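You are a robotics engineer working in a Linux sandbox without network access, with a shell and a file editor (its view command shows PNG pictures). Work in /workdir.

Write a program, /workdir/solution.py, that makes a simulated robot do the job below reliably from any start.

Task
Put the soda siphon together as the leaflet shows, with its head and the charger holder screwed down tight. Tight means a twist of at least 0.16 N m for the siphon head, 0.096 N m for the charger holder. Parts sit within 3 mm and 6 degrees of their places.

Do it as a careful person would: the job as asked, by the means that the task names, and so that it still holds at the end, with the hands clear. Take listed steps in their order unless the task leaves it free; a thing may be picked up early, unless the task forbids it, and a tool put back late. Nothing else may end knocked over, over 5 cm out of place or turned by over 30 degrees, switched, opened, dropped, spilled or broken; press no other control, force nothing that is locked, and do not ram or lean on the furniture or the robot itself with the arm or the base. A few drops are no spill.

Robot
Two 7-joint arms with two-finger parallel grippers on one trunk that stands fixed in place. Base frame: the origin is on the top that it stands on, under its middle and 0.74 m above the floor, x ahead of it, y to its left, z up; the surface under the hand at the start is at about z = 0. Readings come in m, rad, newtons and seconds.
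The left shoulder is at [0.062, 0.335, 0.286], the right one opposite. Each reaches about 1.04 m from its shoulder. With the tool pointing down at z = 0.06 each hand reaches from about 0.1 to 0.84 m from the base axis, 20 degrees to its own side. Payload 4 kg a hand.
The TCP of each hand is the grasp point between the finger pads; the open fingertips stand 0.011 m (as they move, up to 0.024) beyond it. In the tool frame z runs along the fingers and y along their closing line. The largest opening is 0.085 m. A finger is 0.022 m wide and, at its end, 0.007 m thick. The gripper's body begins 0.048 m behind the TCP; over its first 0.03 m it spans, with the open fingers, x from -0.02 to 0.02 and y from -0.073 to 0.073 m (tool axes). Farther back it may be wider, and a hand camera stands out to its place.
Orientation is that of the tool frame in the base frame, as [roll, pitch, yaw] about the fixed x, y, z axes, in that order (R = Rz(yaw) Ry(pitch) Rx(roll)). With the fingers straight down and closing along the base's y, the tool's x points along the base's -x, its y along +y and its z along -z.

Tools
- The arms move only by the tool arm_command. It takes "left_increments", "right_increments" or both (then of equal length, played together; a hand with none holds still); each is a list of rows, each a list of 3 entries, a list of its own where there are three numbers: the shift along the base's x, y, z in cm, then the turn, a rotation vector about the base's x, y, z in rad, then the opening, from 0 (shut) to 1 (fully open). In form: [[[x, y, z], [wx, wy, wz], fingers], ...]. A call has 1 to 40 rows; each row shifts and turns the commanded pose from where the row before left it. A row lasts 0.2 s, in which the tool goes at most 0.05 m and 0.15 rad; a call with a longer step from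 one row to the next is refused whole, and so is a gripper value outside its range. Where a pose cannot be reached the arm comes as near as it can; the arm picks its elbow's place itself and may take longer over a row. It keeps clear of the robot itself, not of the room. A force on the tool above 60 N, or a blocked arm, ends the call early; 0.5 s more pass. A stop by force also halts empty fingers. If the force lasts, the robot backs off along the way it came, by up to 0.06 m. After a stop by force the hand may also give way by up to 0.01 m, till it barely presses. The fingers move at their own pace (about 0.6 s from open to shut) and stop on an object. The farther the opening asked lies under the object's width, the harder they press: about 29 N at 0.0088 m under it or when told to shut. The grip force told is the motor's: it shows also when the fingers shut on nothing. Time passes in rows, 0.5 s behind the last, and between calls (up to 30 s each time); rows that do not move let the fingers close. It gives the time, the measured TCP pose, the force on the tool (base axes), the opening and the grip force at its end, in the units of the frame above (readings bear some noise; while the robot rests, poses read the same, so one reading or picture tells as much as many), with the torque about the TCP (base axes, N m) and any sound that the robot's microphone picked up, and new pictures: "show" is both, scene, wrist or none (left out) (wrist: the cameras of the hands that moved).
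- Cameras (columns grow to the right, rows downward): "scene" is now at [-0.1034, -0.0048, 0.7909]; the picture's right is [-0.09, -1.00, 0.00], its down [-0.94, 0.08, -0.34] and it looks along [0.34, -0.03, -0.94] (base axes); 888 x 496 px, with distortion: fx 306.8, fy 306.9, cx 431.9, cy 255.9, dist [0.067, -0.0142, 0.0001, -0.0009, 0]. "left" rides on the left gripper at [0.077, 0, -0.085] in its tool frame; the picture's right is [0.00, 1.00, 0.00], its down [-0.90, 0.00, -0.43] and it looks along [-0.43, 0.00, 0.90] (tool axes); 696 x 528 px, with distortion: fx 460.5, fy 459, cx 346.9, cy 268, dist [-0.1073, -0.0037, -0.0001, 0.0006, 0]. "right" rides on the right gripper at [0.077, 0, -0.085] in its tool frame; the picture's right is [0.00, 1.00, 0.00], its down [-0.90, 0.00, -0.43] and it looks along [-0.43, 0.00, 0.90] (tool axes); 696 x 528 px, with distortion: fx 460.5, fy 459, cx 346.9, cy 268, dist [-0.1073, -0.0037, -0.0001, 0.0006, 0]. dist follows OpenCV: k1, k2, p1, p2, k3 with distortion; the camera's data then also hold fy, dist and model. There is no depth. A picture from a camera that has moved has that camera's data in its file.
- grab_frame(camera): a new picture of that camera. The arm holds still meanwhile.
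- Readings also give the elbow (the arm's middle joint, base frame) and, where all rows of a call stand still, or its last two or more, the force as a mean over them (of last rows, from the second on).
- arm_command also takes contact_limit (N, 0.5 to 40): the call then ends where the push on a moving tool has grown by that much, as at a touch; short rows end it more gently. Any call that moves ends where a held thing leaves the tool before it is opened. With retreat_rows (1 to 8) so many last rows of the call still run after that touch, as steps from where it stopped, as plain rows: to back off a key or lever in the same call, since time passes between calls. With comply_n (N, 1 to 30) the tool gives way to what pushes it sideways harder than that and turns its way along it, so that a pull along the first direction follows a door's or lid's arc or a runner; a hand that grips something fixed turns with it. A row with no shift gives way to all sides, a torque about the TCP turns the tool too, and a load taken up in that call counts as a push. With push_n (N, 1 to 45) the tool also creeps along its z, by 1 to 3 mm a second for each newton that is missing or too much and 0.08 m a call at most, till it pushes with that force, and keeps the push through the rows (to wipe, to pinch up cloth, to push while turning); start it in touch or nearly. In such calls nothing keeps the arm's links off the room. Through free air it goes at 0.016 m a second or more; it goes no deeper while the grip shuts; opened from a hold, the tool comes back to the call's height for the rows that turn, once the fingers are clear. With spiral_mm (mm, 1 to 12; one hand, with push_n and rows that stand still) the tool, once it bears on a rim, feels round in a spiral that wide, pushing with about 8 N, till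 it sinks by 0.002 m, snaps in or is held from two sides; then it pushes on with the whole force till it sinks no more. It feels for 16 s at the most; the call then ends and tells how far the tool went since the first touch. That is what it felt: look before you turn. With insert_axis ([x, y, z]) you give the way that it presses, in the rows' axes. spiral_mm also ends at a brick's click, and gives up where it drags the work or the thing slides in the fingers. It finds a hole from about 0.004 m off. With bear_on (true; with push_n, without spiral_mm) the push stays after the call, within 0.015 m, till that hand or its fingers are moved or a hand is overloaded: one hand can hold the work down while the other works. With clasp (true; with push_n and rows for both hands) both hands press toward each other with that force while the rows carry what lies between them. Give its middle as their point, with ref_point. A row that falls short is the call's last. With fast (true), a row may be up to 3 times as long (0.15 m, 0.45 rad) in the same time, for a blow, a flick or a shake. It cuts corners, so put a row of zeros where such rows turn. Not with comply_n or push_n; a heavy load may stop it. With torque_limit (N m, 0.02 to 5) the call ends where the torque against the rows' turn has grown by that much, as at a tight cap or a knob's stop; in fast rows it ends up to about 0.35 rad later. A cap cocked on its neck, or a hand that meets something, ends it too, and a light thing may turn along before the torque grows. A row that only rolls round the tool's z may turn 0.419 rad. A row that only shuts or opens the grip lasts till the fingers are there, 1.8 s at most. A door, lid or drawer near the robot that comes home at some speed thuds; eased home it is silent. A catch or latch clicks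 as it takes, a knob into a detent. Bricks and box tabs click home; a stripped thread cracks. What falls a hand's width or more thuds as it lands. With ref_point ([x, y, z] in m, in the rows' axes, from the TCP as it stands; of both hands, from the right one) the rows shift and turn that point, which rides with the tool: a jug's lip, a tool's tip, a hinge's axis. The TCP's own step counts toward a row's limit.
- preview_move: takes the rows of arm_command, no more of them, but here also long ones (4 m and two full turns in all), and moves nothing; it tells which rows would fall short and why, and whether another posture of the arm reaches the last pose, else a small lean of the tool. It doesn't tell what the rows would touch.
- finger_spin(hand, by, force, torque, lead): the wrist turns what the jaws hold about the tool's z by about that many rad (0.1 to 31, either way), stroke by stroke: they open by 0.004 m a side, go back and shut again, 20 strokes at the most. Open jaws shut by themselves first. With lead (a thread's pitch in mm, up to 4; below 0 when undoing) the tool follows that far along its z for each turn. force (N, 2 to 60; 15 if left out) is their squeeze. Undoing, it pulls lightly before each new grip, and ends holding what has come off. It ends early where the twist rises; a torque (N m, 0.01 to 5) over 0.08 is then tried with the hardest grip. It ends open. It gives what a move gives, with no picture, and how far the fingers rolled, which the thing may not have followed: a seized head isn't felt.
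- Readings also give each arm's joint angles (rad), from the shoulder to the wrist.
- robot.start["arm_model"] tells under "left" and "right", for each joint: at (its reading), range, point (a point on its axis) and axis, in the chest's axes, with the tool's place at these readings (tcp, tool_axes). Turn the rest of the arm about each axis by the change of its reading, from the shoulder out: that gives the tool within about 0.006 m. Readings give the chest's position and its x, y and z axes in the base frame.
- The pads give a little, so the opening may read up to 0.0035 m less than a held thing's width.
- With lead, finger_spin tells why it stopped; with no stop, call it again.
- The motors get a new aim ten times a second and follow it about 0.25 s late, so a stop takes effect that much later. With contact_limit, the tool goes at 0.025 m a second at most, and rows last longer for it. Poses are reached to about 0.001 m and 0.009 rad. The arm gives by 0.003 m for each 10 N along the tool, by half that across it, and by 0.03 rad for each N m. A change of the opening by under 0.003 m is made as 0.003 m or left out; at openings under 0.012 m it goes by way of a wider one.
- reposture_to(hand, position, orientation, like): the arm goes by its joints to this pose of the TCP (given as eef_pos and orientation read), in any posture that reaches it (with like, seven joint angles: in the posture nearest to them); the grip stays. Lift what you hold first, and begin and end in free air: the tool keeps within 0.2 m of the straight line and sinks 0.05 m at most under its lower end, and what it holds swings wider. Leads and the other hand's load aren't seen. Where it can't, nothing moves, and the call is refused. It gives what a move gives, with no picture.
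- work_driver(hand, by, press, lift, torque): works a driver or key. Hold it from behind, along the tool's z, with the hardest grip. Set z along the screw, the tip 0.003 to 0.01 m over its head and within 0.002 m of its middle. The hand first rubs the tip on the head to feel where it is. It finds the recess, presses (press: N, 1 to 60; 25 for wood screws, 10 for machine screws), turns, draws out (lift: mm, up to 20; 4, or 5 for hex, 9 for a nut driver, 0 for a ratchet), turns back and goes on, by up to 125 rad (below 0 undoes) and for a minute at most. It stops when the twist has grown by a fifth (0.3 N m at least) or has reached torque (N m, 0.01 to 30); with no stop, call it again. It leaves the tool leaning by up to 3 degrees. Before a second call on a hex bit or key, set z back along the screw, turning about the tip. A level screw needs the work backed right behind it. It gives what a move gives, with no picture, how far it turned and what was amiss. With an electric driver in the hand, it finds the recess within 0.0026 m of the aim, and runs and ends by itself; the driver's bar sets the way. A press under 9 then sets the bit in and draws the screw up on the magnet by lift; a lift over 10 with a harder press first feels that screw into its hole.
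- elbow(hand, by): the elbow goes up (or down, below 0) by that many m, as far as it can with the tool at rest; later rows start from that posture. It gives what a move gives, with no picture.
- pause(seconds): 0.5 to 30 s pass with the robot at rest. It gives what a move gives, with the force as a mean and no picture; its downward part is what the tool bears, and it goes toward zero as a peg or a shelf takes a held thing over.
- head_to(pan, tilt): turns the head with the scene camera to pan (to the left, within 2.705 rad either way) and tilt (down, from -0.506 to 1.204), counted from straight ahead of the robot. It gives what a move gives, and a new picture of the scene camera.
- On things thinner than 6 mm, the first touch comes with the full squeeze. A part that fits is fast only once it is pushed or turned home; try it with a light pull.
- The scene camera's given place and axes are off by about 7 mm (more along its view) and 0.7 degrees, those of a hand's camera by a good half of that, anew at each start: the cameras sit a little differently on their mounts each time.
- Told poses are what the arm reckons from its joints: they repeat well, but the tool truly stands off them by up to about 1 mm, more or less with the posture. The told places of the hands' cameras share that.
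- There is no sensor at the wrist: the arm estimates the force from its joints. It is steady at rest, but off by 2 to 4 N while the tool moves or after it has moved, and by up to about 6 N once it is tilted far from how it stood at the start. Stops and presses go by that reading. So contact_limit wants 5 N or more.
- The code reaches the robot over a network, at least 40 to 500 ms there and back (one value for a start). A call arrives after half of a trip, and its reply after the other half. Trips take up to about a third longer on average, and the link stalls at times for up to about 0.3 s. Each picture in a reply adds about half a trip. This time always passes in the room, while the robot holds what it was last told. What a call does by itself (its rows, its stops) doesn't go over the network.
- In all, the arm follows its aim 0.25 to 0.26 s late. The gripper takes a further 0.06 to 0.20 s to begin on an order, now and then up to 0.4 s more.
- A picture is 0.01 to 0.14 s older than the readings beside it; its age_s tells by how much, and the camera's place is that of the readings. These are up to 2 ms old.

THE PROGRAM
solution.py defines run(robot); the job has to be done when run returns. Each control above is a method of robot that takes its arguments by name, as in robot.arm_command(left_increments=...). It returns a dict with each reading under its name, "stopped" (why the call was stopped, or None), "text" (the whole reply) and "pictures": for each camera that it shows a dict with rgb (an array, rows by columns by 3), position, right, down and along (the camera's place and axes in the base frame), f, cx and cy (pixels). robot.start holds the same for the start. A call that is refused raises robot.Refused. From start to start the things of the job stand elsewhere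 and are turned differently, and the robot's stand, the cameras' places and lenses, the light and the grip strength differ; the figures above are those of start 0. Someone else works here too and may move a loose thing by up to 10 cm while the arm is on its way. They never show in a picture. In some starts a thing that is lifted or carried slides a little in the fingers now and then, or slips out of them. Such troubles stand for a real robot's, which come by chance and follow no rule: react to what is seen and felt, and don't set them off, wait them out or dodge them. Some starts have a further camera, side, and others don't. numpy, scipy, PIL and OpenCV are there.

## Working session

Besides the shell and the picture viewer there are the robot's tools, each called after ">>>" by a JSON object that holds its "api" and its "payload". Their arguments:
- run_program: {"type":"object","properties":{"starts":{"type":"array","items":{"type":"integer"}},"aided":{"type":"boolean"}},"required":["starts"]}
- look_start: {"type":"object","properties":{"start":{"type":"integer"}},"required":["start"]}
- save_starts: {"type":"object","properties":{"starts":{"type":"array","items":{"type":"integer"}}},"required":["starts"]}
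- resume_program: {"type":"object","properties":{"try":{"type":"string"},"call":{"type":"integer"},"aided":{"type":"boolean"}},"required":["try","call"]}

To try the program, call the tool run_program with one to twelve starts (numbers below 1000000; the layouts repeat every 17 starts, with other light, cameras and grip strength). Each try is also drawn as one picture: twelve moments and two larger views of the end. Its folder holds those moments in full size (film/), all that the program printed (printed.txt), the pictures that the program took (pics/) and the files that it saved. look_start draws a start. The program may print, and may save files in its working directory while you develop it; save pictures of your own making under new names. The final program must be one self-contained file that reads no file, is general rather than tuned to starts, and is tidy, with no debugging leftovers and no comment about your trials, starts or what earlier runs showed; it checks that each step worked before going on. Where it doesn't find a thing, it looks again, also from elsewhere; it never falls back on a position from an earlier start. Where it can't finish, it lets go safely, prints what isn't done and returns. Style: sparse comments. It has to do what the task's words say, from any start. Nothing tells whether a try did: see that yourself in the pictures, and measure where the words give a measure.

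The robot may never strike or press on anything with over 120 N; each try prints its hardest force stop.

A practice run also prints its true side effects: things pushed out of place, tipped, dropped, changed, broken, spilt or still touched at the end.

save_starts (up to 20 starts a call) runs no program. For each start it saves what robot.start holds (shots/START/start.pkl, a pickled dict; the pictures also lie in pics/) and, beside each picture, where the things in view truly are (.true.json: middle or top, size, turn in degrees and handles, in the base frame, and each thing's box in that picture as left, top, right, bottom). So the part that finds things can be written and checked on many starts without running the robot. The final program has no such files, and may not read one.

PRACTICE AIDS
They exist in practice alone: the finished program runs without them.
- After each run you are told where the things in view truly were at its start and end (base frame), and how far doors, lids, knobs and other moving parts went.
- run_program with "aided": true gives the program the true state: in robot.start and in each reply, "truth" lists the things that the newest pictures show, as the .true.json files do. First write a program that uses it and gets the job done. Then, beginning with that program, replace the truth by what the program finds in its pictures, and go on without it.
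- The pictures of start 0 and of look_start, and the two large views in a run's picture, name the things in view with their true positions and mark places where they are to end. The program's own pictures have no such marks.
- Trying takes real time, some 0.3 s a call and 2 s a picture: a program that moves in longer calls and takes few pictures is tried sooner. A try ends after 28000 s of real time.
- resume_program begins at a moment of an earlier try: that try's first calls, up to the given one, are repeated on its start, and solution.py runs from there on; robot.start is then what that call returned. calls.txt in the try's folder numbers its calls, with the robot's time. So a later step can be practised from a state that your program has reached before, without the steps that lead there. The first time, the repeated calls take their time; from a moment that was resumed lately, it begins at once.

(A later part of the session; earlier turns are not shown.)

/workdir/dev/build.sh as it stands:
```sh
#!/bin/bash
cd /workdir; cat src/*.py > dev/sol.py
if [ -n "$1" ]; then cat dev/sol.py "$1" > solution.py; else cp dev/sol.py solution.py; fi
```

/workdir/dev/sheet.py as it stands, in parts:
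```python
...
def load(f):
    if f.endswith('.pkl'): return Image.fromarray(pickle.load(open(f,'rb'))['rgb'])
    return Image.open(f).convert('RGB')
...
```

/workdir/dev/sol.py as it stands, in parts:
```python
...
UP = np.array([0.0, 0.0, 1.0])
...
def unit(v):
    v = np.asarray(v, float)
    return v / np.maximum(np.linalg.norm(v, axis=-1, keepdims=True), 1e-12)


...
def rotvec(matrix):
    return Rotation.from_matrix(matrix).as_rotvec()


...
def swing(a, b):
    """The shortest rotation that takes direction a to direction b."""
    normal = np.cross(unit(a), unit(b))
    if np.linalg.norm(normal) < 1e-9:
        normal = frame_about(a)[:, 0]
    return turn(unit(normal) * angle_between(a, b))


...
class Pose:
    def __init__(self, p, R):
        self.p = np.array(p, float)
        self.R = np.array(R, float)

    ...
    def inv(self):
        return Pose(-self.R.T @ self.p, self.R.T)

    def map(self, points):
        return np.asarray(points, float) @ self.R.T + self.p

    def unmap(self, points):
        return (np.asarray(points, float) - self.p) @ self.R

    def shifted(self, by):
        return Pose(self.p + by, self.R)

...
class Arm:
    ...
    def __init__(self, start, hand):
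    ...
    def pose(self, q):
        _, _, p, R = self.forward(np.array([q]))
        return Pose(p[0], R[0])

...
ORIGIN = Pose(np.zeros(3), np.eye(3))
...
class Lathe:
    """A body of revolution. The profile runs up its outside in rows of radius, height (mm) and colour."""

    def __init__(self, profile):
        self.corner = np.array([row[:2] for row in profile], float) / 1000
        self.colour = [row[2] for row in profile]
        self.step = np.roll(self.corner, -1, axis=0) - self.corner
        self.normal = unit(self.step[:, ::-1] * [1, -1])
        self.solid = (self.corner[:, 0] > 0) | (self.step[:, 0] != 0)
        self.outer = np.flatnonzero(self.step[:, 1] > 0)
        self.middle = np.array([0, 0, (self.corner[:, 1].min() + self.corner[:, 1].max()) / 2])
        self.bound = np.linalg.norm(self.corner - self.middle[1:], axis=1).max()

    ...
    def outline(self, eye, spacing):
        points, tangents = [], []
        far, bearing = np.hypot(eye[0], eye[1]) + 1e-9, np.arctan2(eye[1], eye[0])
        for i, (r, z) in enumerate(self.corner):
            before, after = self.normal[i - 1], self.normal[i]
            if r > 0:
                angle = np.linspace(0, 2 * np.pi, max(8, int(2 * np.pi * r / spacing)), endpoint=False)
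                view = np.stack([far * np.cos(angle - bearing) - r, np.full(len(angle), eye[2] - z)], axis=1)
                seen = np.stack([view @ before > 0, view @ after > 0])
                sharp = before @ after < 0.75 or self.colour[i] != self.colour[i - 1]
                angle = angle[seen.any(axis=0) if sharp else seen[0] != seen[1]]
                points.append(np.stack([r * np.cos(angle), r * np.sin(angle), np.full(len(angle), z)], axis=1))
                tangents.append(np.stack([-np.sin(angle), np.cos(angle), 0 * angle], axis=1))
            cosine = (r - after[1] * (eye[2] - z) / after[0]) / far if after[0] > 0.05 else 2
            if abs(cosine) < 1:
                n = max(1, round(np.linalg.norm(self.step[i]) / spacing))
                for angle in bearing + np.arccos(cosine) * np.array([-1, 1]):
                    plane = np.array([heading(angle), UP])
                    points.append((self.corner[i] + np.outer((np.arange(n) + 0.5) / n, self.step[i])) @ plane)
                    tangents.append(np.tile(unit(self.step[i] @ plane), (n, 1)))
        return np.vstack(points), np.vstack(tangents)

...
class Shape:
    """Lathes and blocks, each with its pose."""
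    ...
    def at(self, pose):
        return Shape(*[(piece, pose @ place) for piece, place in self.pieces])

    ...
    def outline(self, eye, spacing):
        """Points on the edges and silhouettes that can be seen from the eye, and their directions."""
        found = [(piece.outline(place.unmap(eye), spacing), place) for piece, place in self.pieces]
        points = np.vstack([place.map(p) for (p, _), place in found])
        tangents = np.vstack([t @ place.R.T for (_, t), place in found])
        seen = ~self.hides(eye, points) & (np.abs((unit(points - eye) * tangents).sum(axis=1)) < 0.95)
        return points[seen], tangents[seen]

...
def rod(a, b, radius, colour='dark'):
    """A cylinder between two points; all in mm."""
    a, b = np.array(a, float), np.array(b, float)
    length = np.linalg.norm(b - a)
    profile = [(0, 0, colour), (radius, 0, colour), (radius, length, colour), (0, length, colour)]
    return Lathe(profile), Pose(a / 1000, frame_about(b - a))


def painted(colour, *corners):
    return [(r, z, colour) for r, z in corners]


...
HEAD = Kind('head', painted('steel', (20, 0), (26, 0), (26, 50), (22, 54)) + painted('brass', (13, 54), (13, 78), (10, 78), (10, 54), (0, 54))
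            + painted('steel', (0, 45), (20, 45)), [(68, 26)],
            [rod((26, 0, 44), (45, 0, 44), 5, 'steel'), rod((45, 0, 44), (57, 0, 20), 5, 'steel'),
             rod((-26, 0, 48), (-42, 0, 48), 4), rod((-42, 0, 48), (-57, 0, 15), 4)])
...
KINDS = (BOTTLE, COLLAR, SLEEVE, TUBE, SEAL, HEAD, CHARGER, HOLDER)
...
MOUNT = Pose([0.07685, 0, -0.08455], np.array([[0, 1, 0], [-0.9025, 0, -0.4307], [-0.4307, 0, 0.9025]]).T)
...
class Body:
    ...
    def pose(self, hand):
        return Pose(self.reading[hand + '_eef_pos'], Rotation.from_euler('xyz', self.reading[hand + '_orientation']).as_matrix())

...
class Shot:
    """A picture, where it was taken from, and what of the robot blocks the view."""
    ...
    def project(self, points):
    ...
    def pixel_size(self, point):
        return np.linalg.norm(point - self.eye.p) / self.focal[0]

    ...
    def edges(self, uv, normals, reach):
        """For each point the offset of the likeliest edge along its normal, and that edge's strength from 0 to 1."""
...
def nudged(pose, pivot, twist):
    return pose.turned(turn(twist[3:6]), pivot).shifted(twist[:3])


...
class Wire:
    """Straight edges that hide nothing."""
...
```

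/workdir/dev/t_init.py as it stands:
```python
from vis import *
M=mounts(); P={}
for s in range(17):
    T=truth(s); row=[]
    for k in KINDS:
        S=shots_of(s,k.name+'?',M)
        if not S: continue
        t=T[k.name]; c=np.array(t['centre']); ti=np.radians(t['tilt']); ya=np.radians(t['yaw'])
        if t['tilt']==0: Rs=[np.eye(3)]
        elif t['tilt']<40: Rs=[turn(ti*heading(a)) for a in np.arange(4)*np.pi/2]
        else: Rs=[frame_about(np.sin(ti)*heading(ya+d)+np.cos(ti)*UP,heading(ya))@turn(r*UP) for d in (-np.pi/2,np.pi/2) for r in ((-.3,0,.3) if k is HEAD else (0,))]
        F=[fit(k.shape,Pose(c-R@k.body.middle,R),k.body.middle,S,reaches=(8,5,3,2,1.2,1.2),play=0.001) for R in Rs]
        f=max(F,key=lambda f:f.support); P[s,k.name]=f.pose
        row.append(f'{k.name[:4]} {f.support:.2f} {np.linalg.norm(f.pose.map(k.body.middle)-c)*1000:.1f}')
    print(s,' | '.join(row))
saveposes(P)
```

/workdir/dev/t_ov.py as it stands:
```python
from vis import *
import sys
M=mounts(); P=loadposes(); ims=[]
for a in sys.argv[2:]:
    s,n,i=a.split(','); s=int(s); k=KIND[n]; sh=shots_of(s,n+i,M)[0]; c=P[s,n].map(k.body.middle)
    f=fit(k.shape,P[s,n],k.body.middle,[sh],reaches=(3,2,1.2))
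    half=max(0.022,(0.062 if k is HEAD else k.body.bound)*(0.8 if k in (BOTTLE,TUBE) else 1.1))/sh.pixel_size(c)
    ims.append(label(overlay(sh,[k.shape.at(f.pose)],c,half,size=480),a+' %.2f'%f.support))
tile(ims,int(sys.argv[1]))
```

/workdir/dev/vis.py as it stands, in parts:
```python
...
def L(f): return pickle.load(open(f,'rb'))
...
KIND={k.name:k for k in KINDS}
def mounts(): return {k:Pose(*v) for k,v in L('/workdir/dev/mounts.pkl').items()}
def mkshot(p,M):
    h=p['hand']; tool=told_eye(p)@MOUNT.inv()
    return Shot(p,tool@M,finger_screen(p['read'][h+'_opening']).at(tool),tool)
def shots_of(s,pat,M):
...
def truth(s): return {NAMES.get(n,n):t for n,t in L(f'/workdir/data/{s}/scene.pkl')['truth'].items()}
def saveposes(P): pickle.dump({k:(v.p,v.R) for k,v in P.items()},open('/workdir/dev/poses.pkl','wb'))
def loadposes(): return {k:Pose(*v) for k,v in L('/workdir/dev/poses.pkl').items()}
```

View /workdir/pics/a.png

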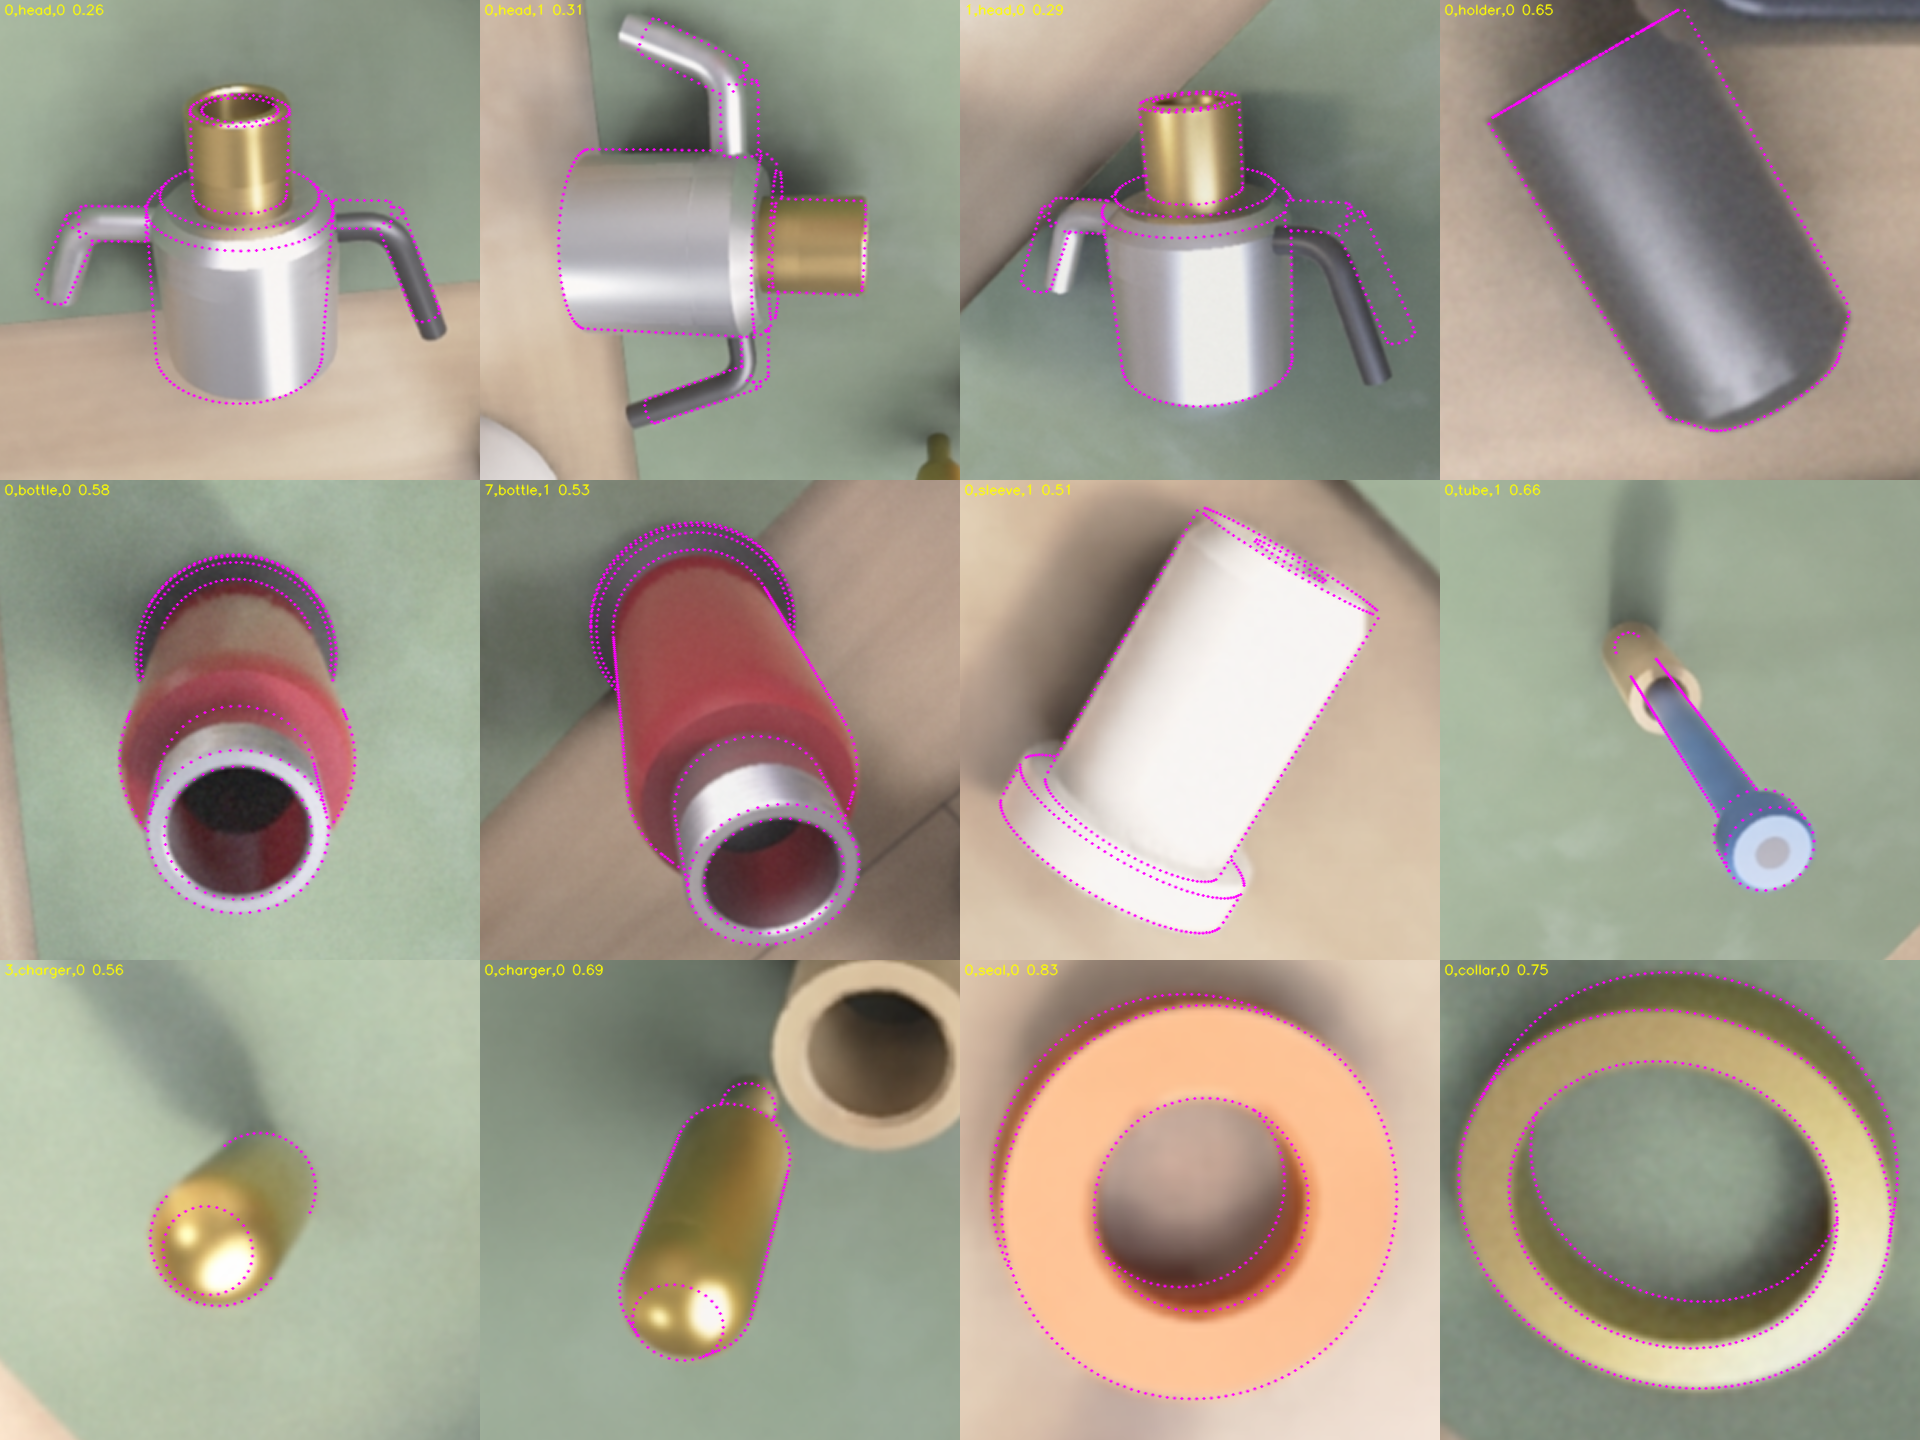

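```bash
cd /workdir; python3 - <<'EOF'
f='src/30_shapes.py'; s=open(f).read()
s=s.replace('''    def __init__(self, profile):
        self.corner''','''    def __init__(self, profile, rims=True):
        self.rims = rims
        self.corner''')
s=s.replace("            if r > 0:\n                angle","            if r > 0 and self.rims:\n                angle")
s=s.replace("        points, tangents = [], []\n        far,","        points, tangents = [np.empty((0, 3))], [np.empty((0, 3))]\n        far,")
s=s.replace("return Lathe(profile), Pose(a","return Lathe(profile, rims=False), Pose(a")
s=s.replace('''def painted(''','''def bent_rod(radius, colour, *corners):
    return [rod((a[0], 0, a[1]), (b[0], 0, b[1]), radius, colour) for a, b in zip(corners, corners[1:])]


def painted(''')
open(f,'w').write(s)
EOF
dev/build.sh; cd dev; cat > ba.py <<'EOF'
from vis import *
import sol, sys, json
from scipy.spatial import cKDTree
D=dict(b_fh=4,b_fr=34,b_fz=7,b_r=30,b_z1=120,b_r2=28.5,b_z2=126,b_r3=25,b_z3=130,b_nr=19,b_nz=131.5,b_ir=15,
 c_i=20.4,c_o=27,s_i=6,s_r0=13.3,s_z0=3,s_r=14.3,s_fz=43,s_fr=18.5,t_r0=4,t_z0=3,t_r=5,t_hz=155,t_hr=9,t_tz=163,t_tr=8,t_i=3.3,l_i=10,l_o=18,
 h_i=20,h_r=25,h_z1=45,h_r2=21,h_z2=49,h_sr=13,h_si=10,sp_r=4.8,sp_z=41,sp_x1=41,sp_x2=47,sp_z2=37,sp_x3=57,sp_z3=15,lv_r=3.5,lv_z=45,lv_x1=37,lv_x2=43,lv_z2=41,lv_x3=56,lv_z3=10,
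 g_n=4.3,g_z1=10,g_z2=17,g_r=9,g_z3=56,g_r4=7.8,g_z4=60.5,g_r5=4.5,g_z5=63.8,o_i=13.7,o_r=18,o_z=56,o_r2=13,
 p0z=0,p1x=-11,p2z=-0.6,p3y=7.5,p4y=1.3,p5y=14,p6z=-37.5,tipk=0.0325,tipc=5)
if os.path.exists('dims.json'): D.update(json.load(open('dims.json')))
def shape(n,d):
    g=type('d',(),d)
    if n=='bottle': return Shape(Lathe(painted('dark',(0,0),(38,0),(38,g.b_fh),(g.b_fr,g.b_fz))+painted('red',(g.b_r,g.b_fz),(g.b_r,g.b_z1),(g.b_r2,g.b_z2),(g.b_r3,g.b_z3))+painted('steel',(g.b_nr,g.b_nz),(g.b_nr,162),(g.b_ir,162),(g.b_ir,10),(0,10))))
    if n=='collar': return Shape(Lathe(painted('brass',(g.c_i,0),(g.c_o,0),(g.c_o,11),(g.c_i,11))))
    if n=='sleeve': return Shape(Lathe(painted('white',(g.s_i,0),(g.s_r0,0),(g.s_r,g.s_z0),(g.s_r,g.s_fz),(g.s_fr,g.s_fz),(g.s_fr,50),(g.s_i,50))))
    if n=='tube': return Shape(Lathe(painted('blue',(0,0),(g.t_r0,0),(g.t_r,g.t_z0),(g.t_r,g.t_hz),(g.t_hr,g.t_hz),(g.t_hr,g.t_tz),(g.t_tr,164))+painted('dark',(g.t_i,164),(0,164))))
    if n=='seal': return Shape(Lathe(painted('orange',(g.l_i,0),(g.l_o,0),(g.l_o,10),(g.l_i,10))))
    if n=='head': return Shape(Lathe(painted('steel',(g.h_i,0),(g.h_r,0),(g.h_r,g.h_z1),(g.h_r2,g.h_z2))+painted('brass',(g.h_sr,g.h_z2),(g.h_sr,78),(g.h_si,78),(g.h_si,52),(0,52))+painted('steel',(0,42),(g.h_i,42))),
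        *bent_rod(g.sp_r,'steel',(24,g.sp_z),(g.sp_x1,g.sp_z),(g.sp_x2,g.sp_z2),(g.sp_x3,g.sp_z3)),*bent_rod(g.lv_r,'dark',(-23,g.lv_z),(-g.lv_x1,g.lv_z),(-g.lv_x2,g.lv_z2),(-g.lv_x3,g.lv_z3)))
    if n=='charger': return Shape(Lathe(painted('brass',(0,0),(g.g_n,0),(g.g_n,g.g_z1),(g.g_r,g.g_z2),(g.g_r,g.g_z3),(g.g_r4,g.g_z4),(g.g_r5,g.g_z5),(0,65))))
    if n=='holder': return Shape(Lathe(painted('dark',(g.o_i,0),(g.o_r,0),(g.o_r,g.o_z),(g.o_r2,62),(0,62),(0,58),(g.o_i,58))))
def wire(w,d):
    g=type('d',(),d)
    E=np.array([[(-6,0,0),(6,0,0)],[(g.p1x,0,-5),(g.p1x,0,-24)],[(10,1.8,g.p2z),(10,6.3,g.p2z)],[(11,g.p3y,-4),(11,g.p3y,-35)],[(11,g.p4y,-4),(11,g.p4y,-35)],[(7,g.p5y,-10),(7,g.p5y,-28)],[(11,2,g.p6z),(11,6.8,g.p6z)]])/1000
    if w<0.02: E=E[[2,3,5,6]]
    E=E+[0,w/2,np.sqrt(0.0571**2-(w/2-g.tipc/1000)**2)-g.tipk/1000]
    return Shape(Wire(np.vstack([E,E*[1,-1,1]])))
if D['tipk']<1: D['tipk']=32.5
PRE={'bottle':('b_',),'collar':('c_',),'sleeve':('s_',),'tube':('t_',),'seal':('l_',),'head':('h_','sp_','lv_'),'charger':('g_',),'holder':('o_',),'pad':('p','tip')}
if __name__=='__main__':
  M=mounts(); P=loadposes(); keys=list(D); bad={9,13}
  starts=[s for s in range(17) if s not in bad]
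  obs=[]
  for s in starts:
    for k in KINDS:
        if (s,k.name) in P:
            for f in sorted(glob.glob(f'../data/{s}/{k.name}?.pkl')): obs.append((s,k.name,f))
    for f in sorted(glob.glob(f'../data/{s}/finger*.pkl')): obs.append((s,'pad',f))
  idx={}
  def col(key,n):
    if key not in idx: idx[key]=np.arange(n)+sum(len(v) for v in idx.values())
    return idx[key]
  col('d',len(keys)); slip={}
  for s,n,f in obs:
    col(('m',s,L(f)['hand']),6)
    if n!='pad': col(('p',s,n),6); col(('s',f),3); slip[f]=np.zeros(3)
  N=sum(len(v) for v in idx.values()); TR={s:truth(s) for s in starts}
  for reach in map(float,sys.argv[1:]):
    H=np.zeros((N,N)); g=np.zeros(N); sup={}
    for s,n,f in obs:
        p=L(f); h=p['hand']; w=p['read'][h+'_opening']
        if n=='pad': sh=Shot(p,M[s,h]); tool=ORIGIN; pose=ORIGIN; mk=lambda d:wire(w,d); c=np.zeros(3)
        else:
            sh=mkshot(p,M[s,h]); tool=sh.tool; pose=P[s,n].shifted(slip[f]); mk=lambda d:shape(n,d); c=pose.map(KIND[n].body.middle)
        oth=Shape(rod(np.r_[pose.p[:2]*1000,0],np.r_[pose.p[:2]*1000,69],11)) if n=='tube' else Shape()
        X,uv,nr,_=sh.outline(mk(D).at(pose),c,oth,pixels=3)
        if len(X)<10: continue
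        off,st=sh.edges(uv,nr,reach); q=float(np.mean(st*np.exp(-0.5*off**2))); sup.setdefault(n,[]).append(q)
        if n=='holder' and q<0.2: continue
        pull=np.stack([((sh.project(X+1e-5*a)-uv)*nr).sum(1)/1e-5 for a in np.eye(3)],1)
        Xt=tool.unmap(X)-M[s,h].p; pt=pull@tool.R
        J=[-np.c_[pt,np.cross(Xt,pt)]]; C=[idx['m',s,h]]
        if n!='pad': J+=[np.c_[pull,np.cross(X-c,pull)],pull]; C+=[idx['p',s,n],idx['s',f]]
        def res(d):
            Y,T=mk(d).at(pose).outline(sh.eye.p,1.5*sh.pixel_size(c)); j=cKDTree(Y).query(X)[1]
            v=sh.project(Y[j]); t=unit(sh.project(Y[j]+1e-4*T[j])-v); dd=v-uv; dd-=t*(dd*t).sum(1)[:,None]
            return np.clip((dd*nr).sum(1),-2,2)
        r0=res(D)
        for i,kk in enumerate(keys):
            if kk.startswith(PRE[n]): J.append(((res({**D,kk:D[kk]+0.1})-r0)/0.1).clip(-6,6)[:,None]); C.append([i])
        J=np.hstack(J); C=np.concatenate(C); W=4*st*min(1,80/len(X))/(1+(off/(0.5*reach))**2)**2
        H[np.ix_(C,C)]+=J.T@(W[:,None]*J); g[C]+=J.T@(W*off)
    def pri(C,sig,val):
        H[C,C]+=1/np.asarray(sig)**2; g[C]-=val/np.asarray(sig)**2
    pri(idx['d'],0.7,0)
    for key,C in idx.items():
        if key[0]=='m': m=M[key[1:]]; pri(C,[.004]*3+[.004]*3,np.r_[m.p-MOUNT.p,rotvec(m.R@MOUNT.R.T)])
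        if key[0]=='s': pri(C,0.0006,slip[key[1]])
        if key[0]=='p':
            t=TR[key[1]][key[2]]; k=KIND[key[2]]
            pri(C[:3],0.003 if k is HEAD else 0.0004,P[key[1:]].map(k.body.middle)-t['centre']); pri(C[3:],0.3,0)
            if t['tilt']==0: pri(C[3:5],0.003,rotvec(swing(UP,P[key[1:]].axis))[:2])
    x=np.linalg.solve(H,g); cov=np.sqrt(np.diag(np.linalg.inv(H))[:len(keys)])
    for i,kk in enumerate(keys): D[kk]=round(D[kk]+x[i],3)
    for key,C in idx.items():
        if key[0]=='m': m=M[key[1:]]; M[key[1:]]=nudged(m,m.p,x[C])
        if key[0]=='s': slip[key[1]]+=x[C]
        if key[0]=='p': P[key[1:]]=nudged(P[key[1:]],P[key[1:]].map(KIND[key[2]].body.middle),x[C])
    print(reach,{k:round(np.mean(v),2) for k,v in sup.items()},'slip',np.array(list(slip.values())).std(0)*1000)
  print(' '.join(f'{k}={D[k]:.2f}({c:.2f})' for k,c in zip(keys,cov)))
  A=np.array([np.r_[(m.p-MOUNT.p)*1000,np.degrees(rotvec(m.R@MOUNT.R.T))] for k,m in M.items() if k[0] in starts]); print(A.mean(0),A.std(0))
  json.dump(D,open('dims.json','w')); saveposes(P); pickle.dump({k:(v.p,v.R) for k,v in M.items()},open('mounts.pkl','wb'))
EOF
sed -e 's/^from vis import \*/from vis import *\nimport ba\nfor k in KINDS: k.shape=ba.shape(k.name,ba.D)/' -i t_init.py t_ov.py
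sed -i 's/for d in (-np.pi\/2,np.pi\/2) for r in ((-.3,0,.3) if/for d in ((-np.pi\/2,np.pi\/2) if k is not HOLDER else np.arange(24)*np.pi\/12) for r in ((-.45,-.2,0,.2,.45) if/' t_init.py
python3 t_init.py >/dev/null; time python3 ba.py 4 3 3 2 2 2
```

```text
4.0 {'bottle': np.float64(0.44), 'collar': np.float64(0.43), 'sleeve': np.float64(0.28), 'tube': np.float64(0.41), 'seal': np.float64(0.45), 'head': np.float64(0.32), 'charger': np.float64(0.42), 'holder': np.float64(0.34), 'pad': np.float64(0.29)} slip [0.37 0.38 0.45]
3.0 {'bottle': np.float64(0.49), 'collar': np.float64(0.69), 'sleeve': np.float64(0.53), 'tube': np.float64(0.75), 'seal': np.float64(0.73), 'head': np.float64(0.42), 'charger': np.float64(0.68), 'holder': np.float64(0.59), 'pad': np.float64(0.36)} slip [0.4  0.36 0.43]
3.0 {'bottle': np.float64(0.54), 'collar': np.float64(0.73), 'sleeve': np.float64(0.64), 'tube': np.float64(0.78), 'seal': np.float64(0.79), 'head': np.float64(0.48), 'charger': np.float64(0.7), 'holder': np.float64(0.58), 'pad': np.float64(0.47)} slip [0.41 0.36 0.42]
2.0 {'bottle': np.float64(0.59), 'collar': np.float64(0.74), 'sleeve': np.float64(0.69), 'tube': np.float64(0.79), 'seal': np.float64(0.8), 'head': np.float64(0.53), 'charger': np.float64(0.71), 'holder': np.float64(0.59), 'pad': np.float64(0.57)} slip [0.38 0.35 0.38]
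2.0 {'bottle': np.float64(0.61), 'collar': np.float64(0.75), 'sleeve': np.float64(0.7), 'tube': np.float64(0.79), 'seal': np.float64(0.8), 'head': np.float64(0.56), 'charger': np.float64(0.71), 'holder': np.float64(0.59), 'pad': np.float64(0.57)} slip [0.36 0.35 0.38]
2.0 {'bottle': np.float64(0.63), 'collar': np.float64(0.75), 'sleeve': np.float64(0.7), 'tube': np.float64(0.79), 'seal': np.float64(0.8), 'head': np.float64(0.57), 'charger': np.float64(0.71), 'holder': np.float64(0.6), 'pad': np.float64(0.58)} slip [0.35 0.35 0.38]
b_fh=4.82(0.27) b_fr=32.03(0.09) b_fz=11.69(0.27) b_r=29.80(0.03) b_z1=118.95(0.35) b_r2=29.05(0.03) b_z2=125.11(0.14) b_r3=25.54(0.70) b_z3=127.96(0.70) b_nr=19.32(0.02) b_nz=130.46(0.12) b_ir=15.02(0.02) c_i=20.23(0.02) c_o=27.02(0.02) s_i=5.88(0.02) s_r0=12.41(0.05) s_z0=3.92(0.10) s_r=14.39(0.02) s_fz=42.11(0.07) s_fr=18.61(0.02) t_r0=4.00(0.70) t_z0=3.00(0.70) t_r=5.12(0.01) t_hz=153.94(0.09) t_hr=8.97(0.02) t_tz=161.90(0.07) t_tr=7.96(0.01) t_i=3.37(0.01) l_i=9.87(0.01) l_o=18.07(0.02) h_i=20.47(0.07) h_r=25.98(0.03) h_z1=45.53(0.03) h_r2=20.62(0.07) h_z2=50.52(0.03) h_sr=13.40(0.02) h_si=9.32(0.15) sp_r=4.48(0.03) sp_z=41.36(0.06) sp_x1=42.03(0.24) sp_x2=49.09(0.15) sp_z2=37.50(0.22) sp_x3=58.83(0.30) sp_z3=15.82(0.64) lv_r=3.87(0.01) lv_z=43.52(0.05) lv_x1=36.88(0.18) lv_x2=42.35(0.08) lv_z2=39.59(0.16) lv_x3=54.61(0.24) lv_z3=8.77(0.60) g_n=4.39(0.05) g_z1=8.57(0.28) g_z2=19.53(0.18) g_r=8.83(0.01) g_z3=56.43(0.18) g_r4=8.02(0.04) g_z4=60.08(0.17) g_r5=4.62(0.49) g_z5=63.97(0.54) o_i=14.32(0.09) o_r=17.61(0.01) o_z=57.08(0.03) o_r2=12.83(0.04) p0z=0.00(0.70) p1x=-10.96(0.02) p2z=-1.96(0.04) p3y=6.58(0.01) p4y=1.52(0.01) p5y=13.46(0.01) p6z=-37.55(0.03) tipk=32.95(0.10) tipc=5.89(0.02)
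[-0.7  -0.22 -0.39 -0.1   0.11  0.05] [2.62 2.24 4.55 0.25 0.2  0.35]
real	0m44.786s
user	0m45.132s
sys	0m0.657s
```

```bash
cd /workdir && ls && ls src dev && wc -l src/*.py dev/*.py && cat dev/build.sh && cat src/10_base.py src/20_arm.py
```

```text
data
dev
pics
runs
shots
solution.py
src
start0
dev:
ba.py
build.sh
dims.json
e.py
geo.py
lib0.py
mounts.pkl
poses.pkl
sheet.py
sol.py
t_cal.py
t_init.py
t_ov.py
vis.py
x1.py
xlib.py

src:
10_base.py
20_arm.py
30_shapes.py
40_motion.py
50_fit.py
   81 src/10_base.py
   83 src/20_arm.py
  218 src/30_shapes.py
  180 src/40_motion.py
  200 src/50_fit.py
   91 dev/ba.py
   53 dev/e.py
   18 dev/geo.py
   34 dev/lib0.py
   12 dev/sheet.py
  762 dev/sol.py
   11 dev/t_cal.py
   18 dev/t_init.py
   11 dev/t_ov.py
   31 dev/vis.py
   31 dev/x1.py
   46 dev/xlib.py
 1880 total
#!/bin/bash
cd /workdir; cat src/*.py > dev/sol.py
if [ -n "$1" ]; then cat dev/sol.py "$1" > solution.py; else cp dev/sol.py solution.py; fi
"""Puts the soda siphon together as its leaflet shows."""
import copy

import cv2
import numpy as np
from scipy.spatial.transform import Rotation

UP = np.array([0.0, 0.0, 1.0])
HANDS = ('left', 'right')
OTHER = {'left': 'right', 'right': 'left'}


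def unit(v):
    v = np.asarray(v, float)
    return v / np.maximum(np.linalg.norm(v, axis=-1, keepdims=True), 1e-12)


def turn(vector):
    return Rotation.from_rotvec(vector).as_matrix()


def rotvec(matrix):
    return Rotation.from_matrix(matrix).as_rotvec()


def heading(angle):
    return np.array([np.cos(angle), np.sin(angle), 0.0])


def angle_between(a, b):
    return float(np.arccos(np.clip(unit(a) @ unit(b), -1, 1)))


def swing(a, b):
    """The shortest rotation that takes direction a to direction b."""
    normal = np.cross(unit(a), unit(b))
    if np.linalg.norm(normal) < 1e-9:
        normal = frame_about(a)[:, 0]
    return turn(unit(normal) * angle_between(a, b))


def frame_about(z, x=None):
    z = unit(z)
    if x is None:
        x = np.eye(3)[np.argmin(np.abs(z))]
    x = unit(x - z * (z @ x))
    return np.column_stack([x, np.cross(z, x), z])


class Pose:
    def __init__(self, p, R):
        self.p = np.array(p, float)
        self.R = np.array(R, float)

    def __matmul__(self, other):
        return Pose(self.p + self.R @ other.p, self.R @ other.R)

    @property
    def axis(self):
        return self.R[:, 2]

    def inv(self):
        return Pose(-self.R.T @ self.p, self.R.T)

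    def map(self, points):
        return np.asarray(points, float) @ self.R.T + self.p

    def unmap(self, points):
        return (np.asarray(points, float) - self.p) @ self.R

    def shifted(self, by):
        return Pose(self.p + by, self.R)

    def along(self, by):
        return Pose(self.p + by * self.axis, self.R)

    def turned(self, R, about):
        return Pose(about + R @ (self.p - about), R @ self.R)

    def toward(self, other, share):
        return Pose(self.p + share * (other.p - self.p), turn(share * rotvec(other.R @ self.R.T)) @ self.R)


# ---------------------------------------------------------------- arm kinematics

def skew(a):
    return np.array([[0, -a[2], a[1]], [a[2], 0, -a[0]], [-a[1], a[0], 0]])


def about_axis(axis, angles):
    k = skew(axis)
    return np.eye(3) + np.sin(angles)[:, None, None] * k + (1 - np.cos(angles))[:, None, None] * (k @ k)


class Arm:
    """Kinematics of one arm, for many postures at once."""
    SWIVELS = np.radians(np.arange(-80, 81, 20))

    def __init__(self, start, hand):
        model = start['arm_model'][hand]
        chest = Pose(start['chest position'], np.array(start['chest axes']).T)
        self.limit = np.array(model['range'])
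        self.zero = np.array(model['at'])
        self.point = chest.map(model['point'])
        self.axis = unit(np.array(model['axis']) @ chest.R.T)
        self.tool = Pose(chest.map(model['tcp']), Rotation.from_euler('xyz', start[hand + '_orientation']).as_matrix())
        points, axes, p, R = self.forward(np.zeros((1, 7)))
        self.zero, self.point, self.axis, self.tool = np.zeros(7), points[0], axes[0], Pose(p[0], R[0])
        self.upper, self.lower, self.reach = np.diff(np.r_[self.point[[1, 3, 5], 2], self.tool.p[2]])

    def forward(self, q):
        n = len(q)
        R, t = np.tile(np.eye(3), (n, 1, 1)), np.zeros((n, 3))
        points, axes = np.empty((n, 7, 3)), np.empty((n, 7, 3))
        for j in range(7):
            points[:, j] = R @ self.point[j] + t
            axes[:, j] = R @ self.axis[j]
            R = R @ about_axis(self.axis[j], q[:, j] - self.zero[j])
            t = points[:, j] - R @ self.point[j]
        return points, axes, R @ self.tool.p + t, R @ self.tool.R

    def pose(self, q):
        _, _, p, R = self.forward(np.array([q]))
        return Pose(p[0], R[0])

    def settle(self, q, goal, steps=3):
        """Least joint motion from postures q to the goal; also tells which of them got there."""
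        for step in range(steps + 1):
            points, axes, p, R = self.forward(q)
            miss = np.hstack([goal.p - p, 0.3 * rotvec(goal.R @ R.transpose(0, 2, 1))])
            if step == steps:
                return q, np.linalg.norm(miss, axis=1) < 0.002
            J = np.concatenate([np.cross(axes, p[:, None] - points), 0.3 * axes], axis=2)
            gram = J.transpose(0, 2, 1) @ J + 2e-5 * np.eye(6)
            q = q + np.clip((J @ np.linalg.solve(gram, miss[..., None]))[..., 0], -0.4, 0.4)

    def slack(self, q):
        return np.minimum(q - self.limit[:, 0], self.limit[:, 1] - q).min(axis=-1)

    def postures(self, goal, slack=0.1):
        """Postures with the elbow up that reach the goal."""
        shoulder = self.point[1]
        span = goal.p - self.reach * goal.axis - shoulder
        length = np.linalg.norm(span)
        foot = (length ** 2 + self.upper ** 2 - self.lower ** 2) / (2 * length)
        if abs(foot) > 0.995 * self.upper:
            return np.empty((0, 7))
        frame = frame_about(span, UP + [1e-3, 0, 0])
        out = np.cos(self.SWIVELS)[:, None] * frame[:, 0] + np.sin(self.SWIVELS)[:, None] * frame[:, 1]
        elbow = np.tile(foot * frame[:, 2] + np.sqrt(self.upper ** 2 - foot ** 2) * out, (4, 1))
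        n = len(elbow)
        bends = (np.repeat([1, 1, -1, -1], n // 4), np.ones(n), np.repeat([1, -1, 1, -1], n // 4))
        q, R = np.zeros((n, 7)), np.tile(np.eye(3), (n, 1, 1))
        for j, link, bend in zip((0, 2, 4), (elbow, span - elbow, np.tile(goal.axis, (n, 1))), bends):
            local = np.einsum('nij,ni->nj', R, unit(link))
            lean = np.cross(self.axis[j + 1], UP)
            side = np.cross(self.axis[j], lean)
            q[:, j] = np.arctan2(bend * (local @ side), bend * (local @ lean))
            q[:, j + 1] = bend * np.arccos(np.clip(local[:, 2], -1, 1))
            R = R @ about_axis(self.axis[j], q[:, j]) @ about_axis(self.axis[j + 1], q[:, j + 1])
        q[:, 6] = rotvec(R.transpose(0, 2, 1) @ goal.R @ self.tool.R.T) @ self.axis[6]
        q, reached = self.settle(q, goal)
        q = (q + np.pi) % (2 * np.pi) - np.pi
        return q[reached & (self.slack(q) > slack)]
```

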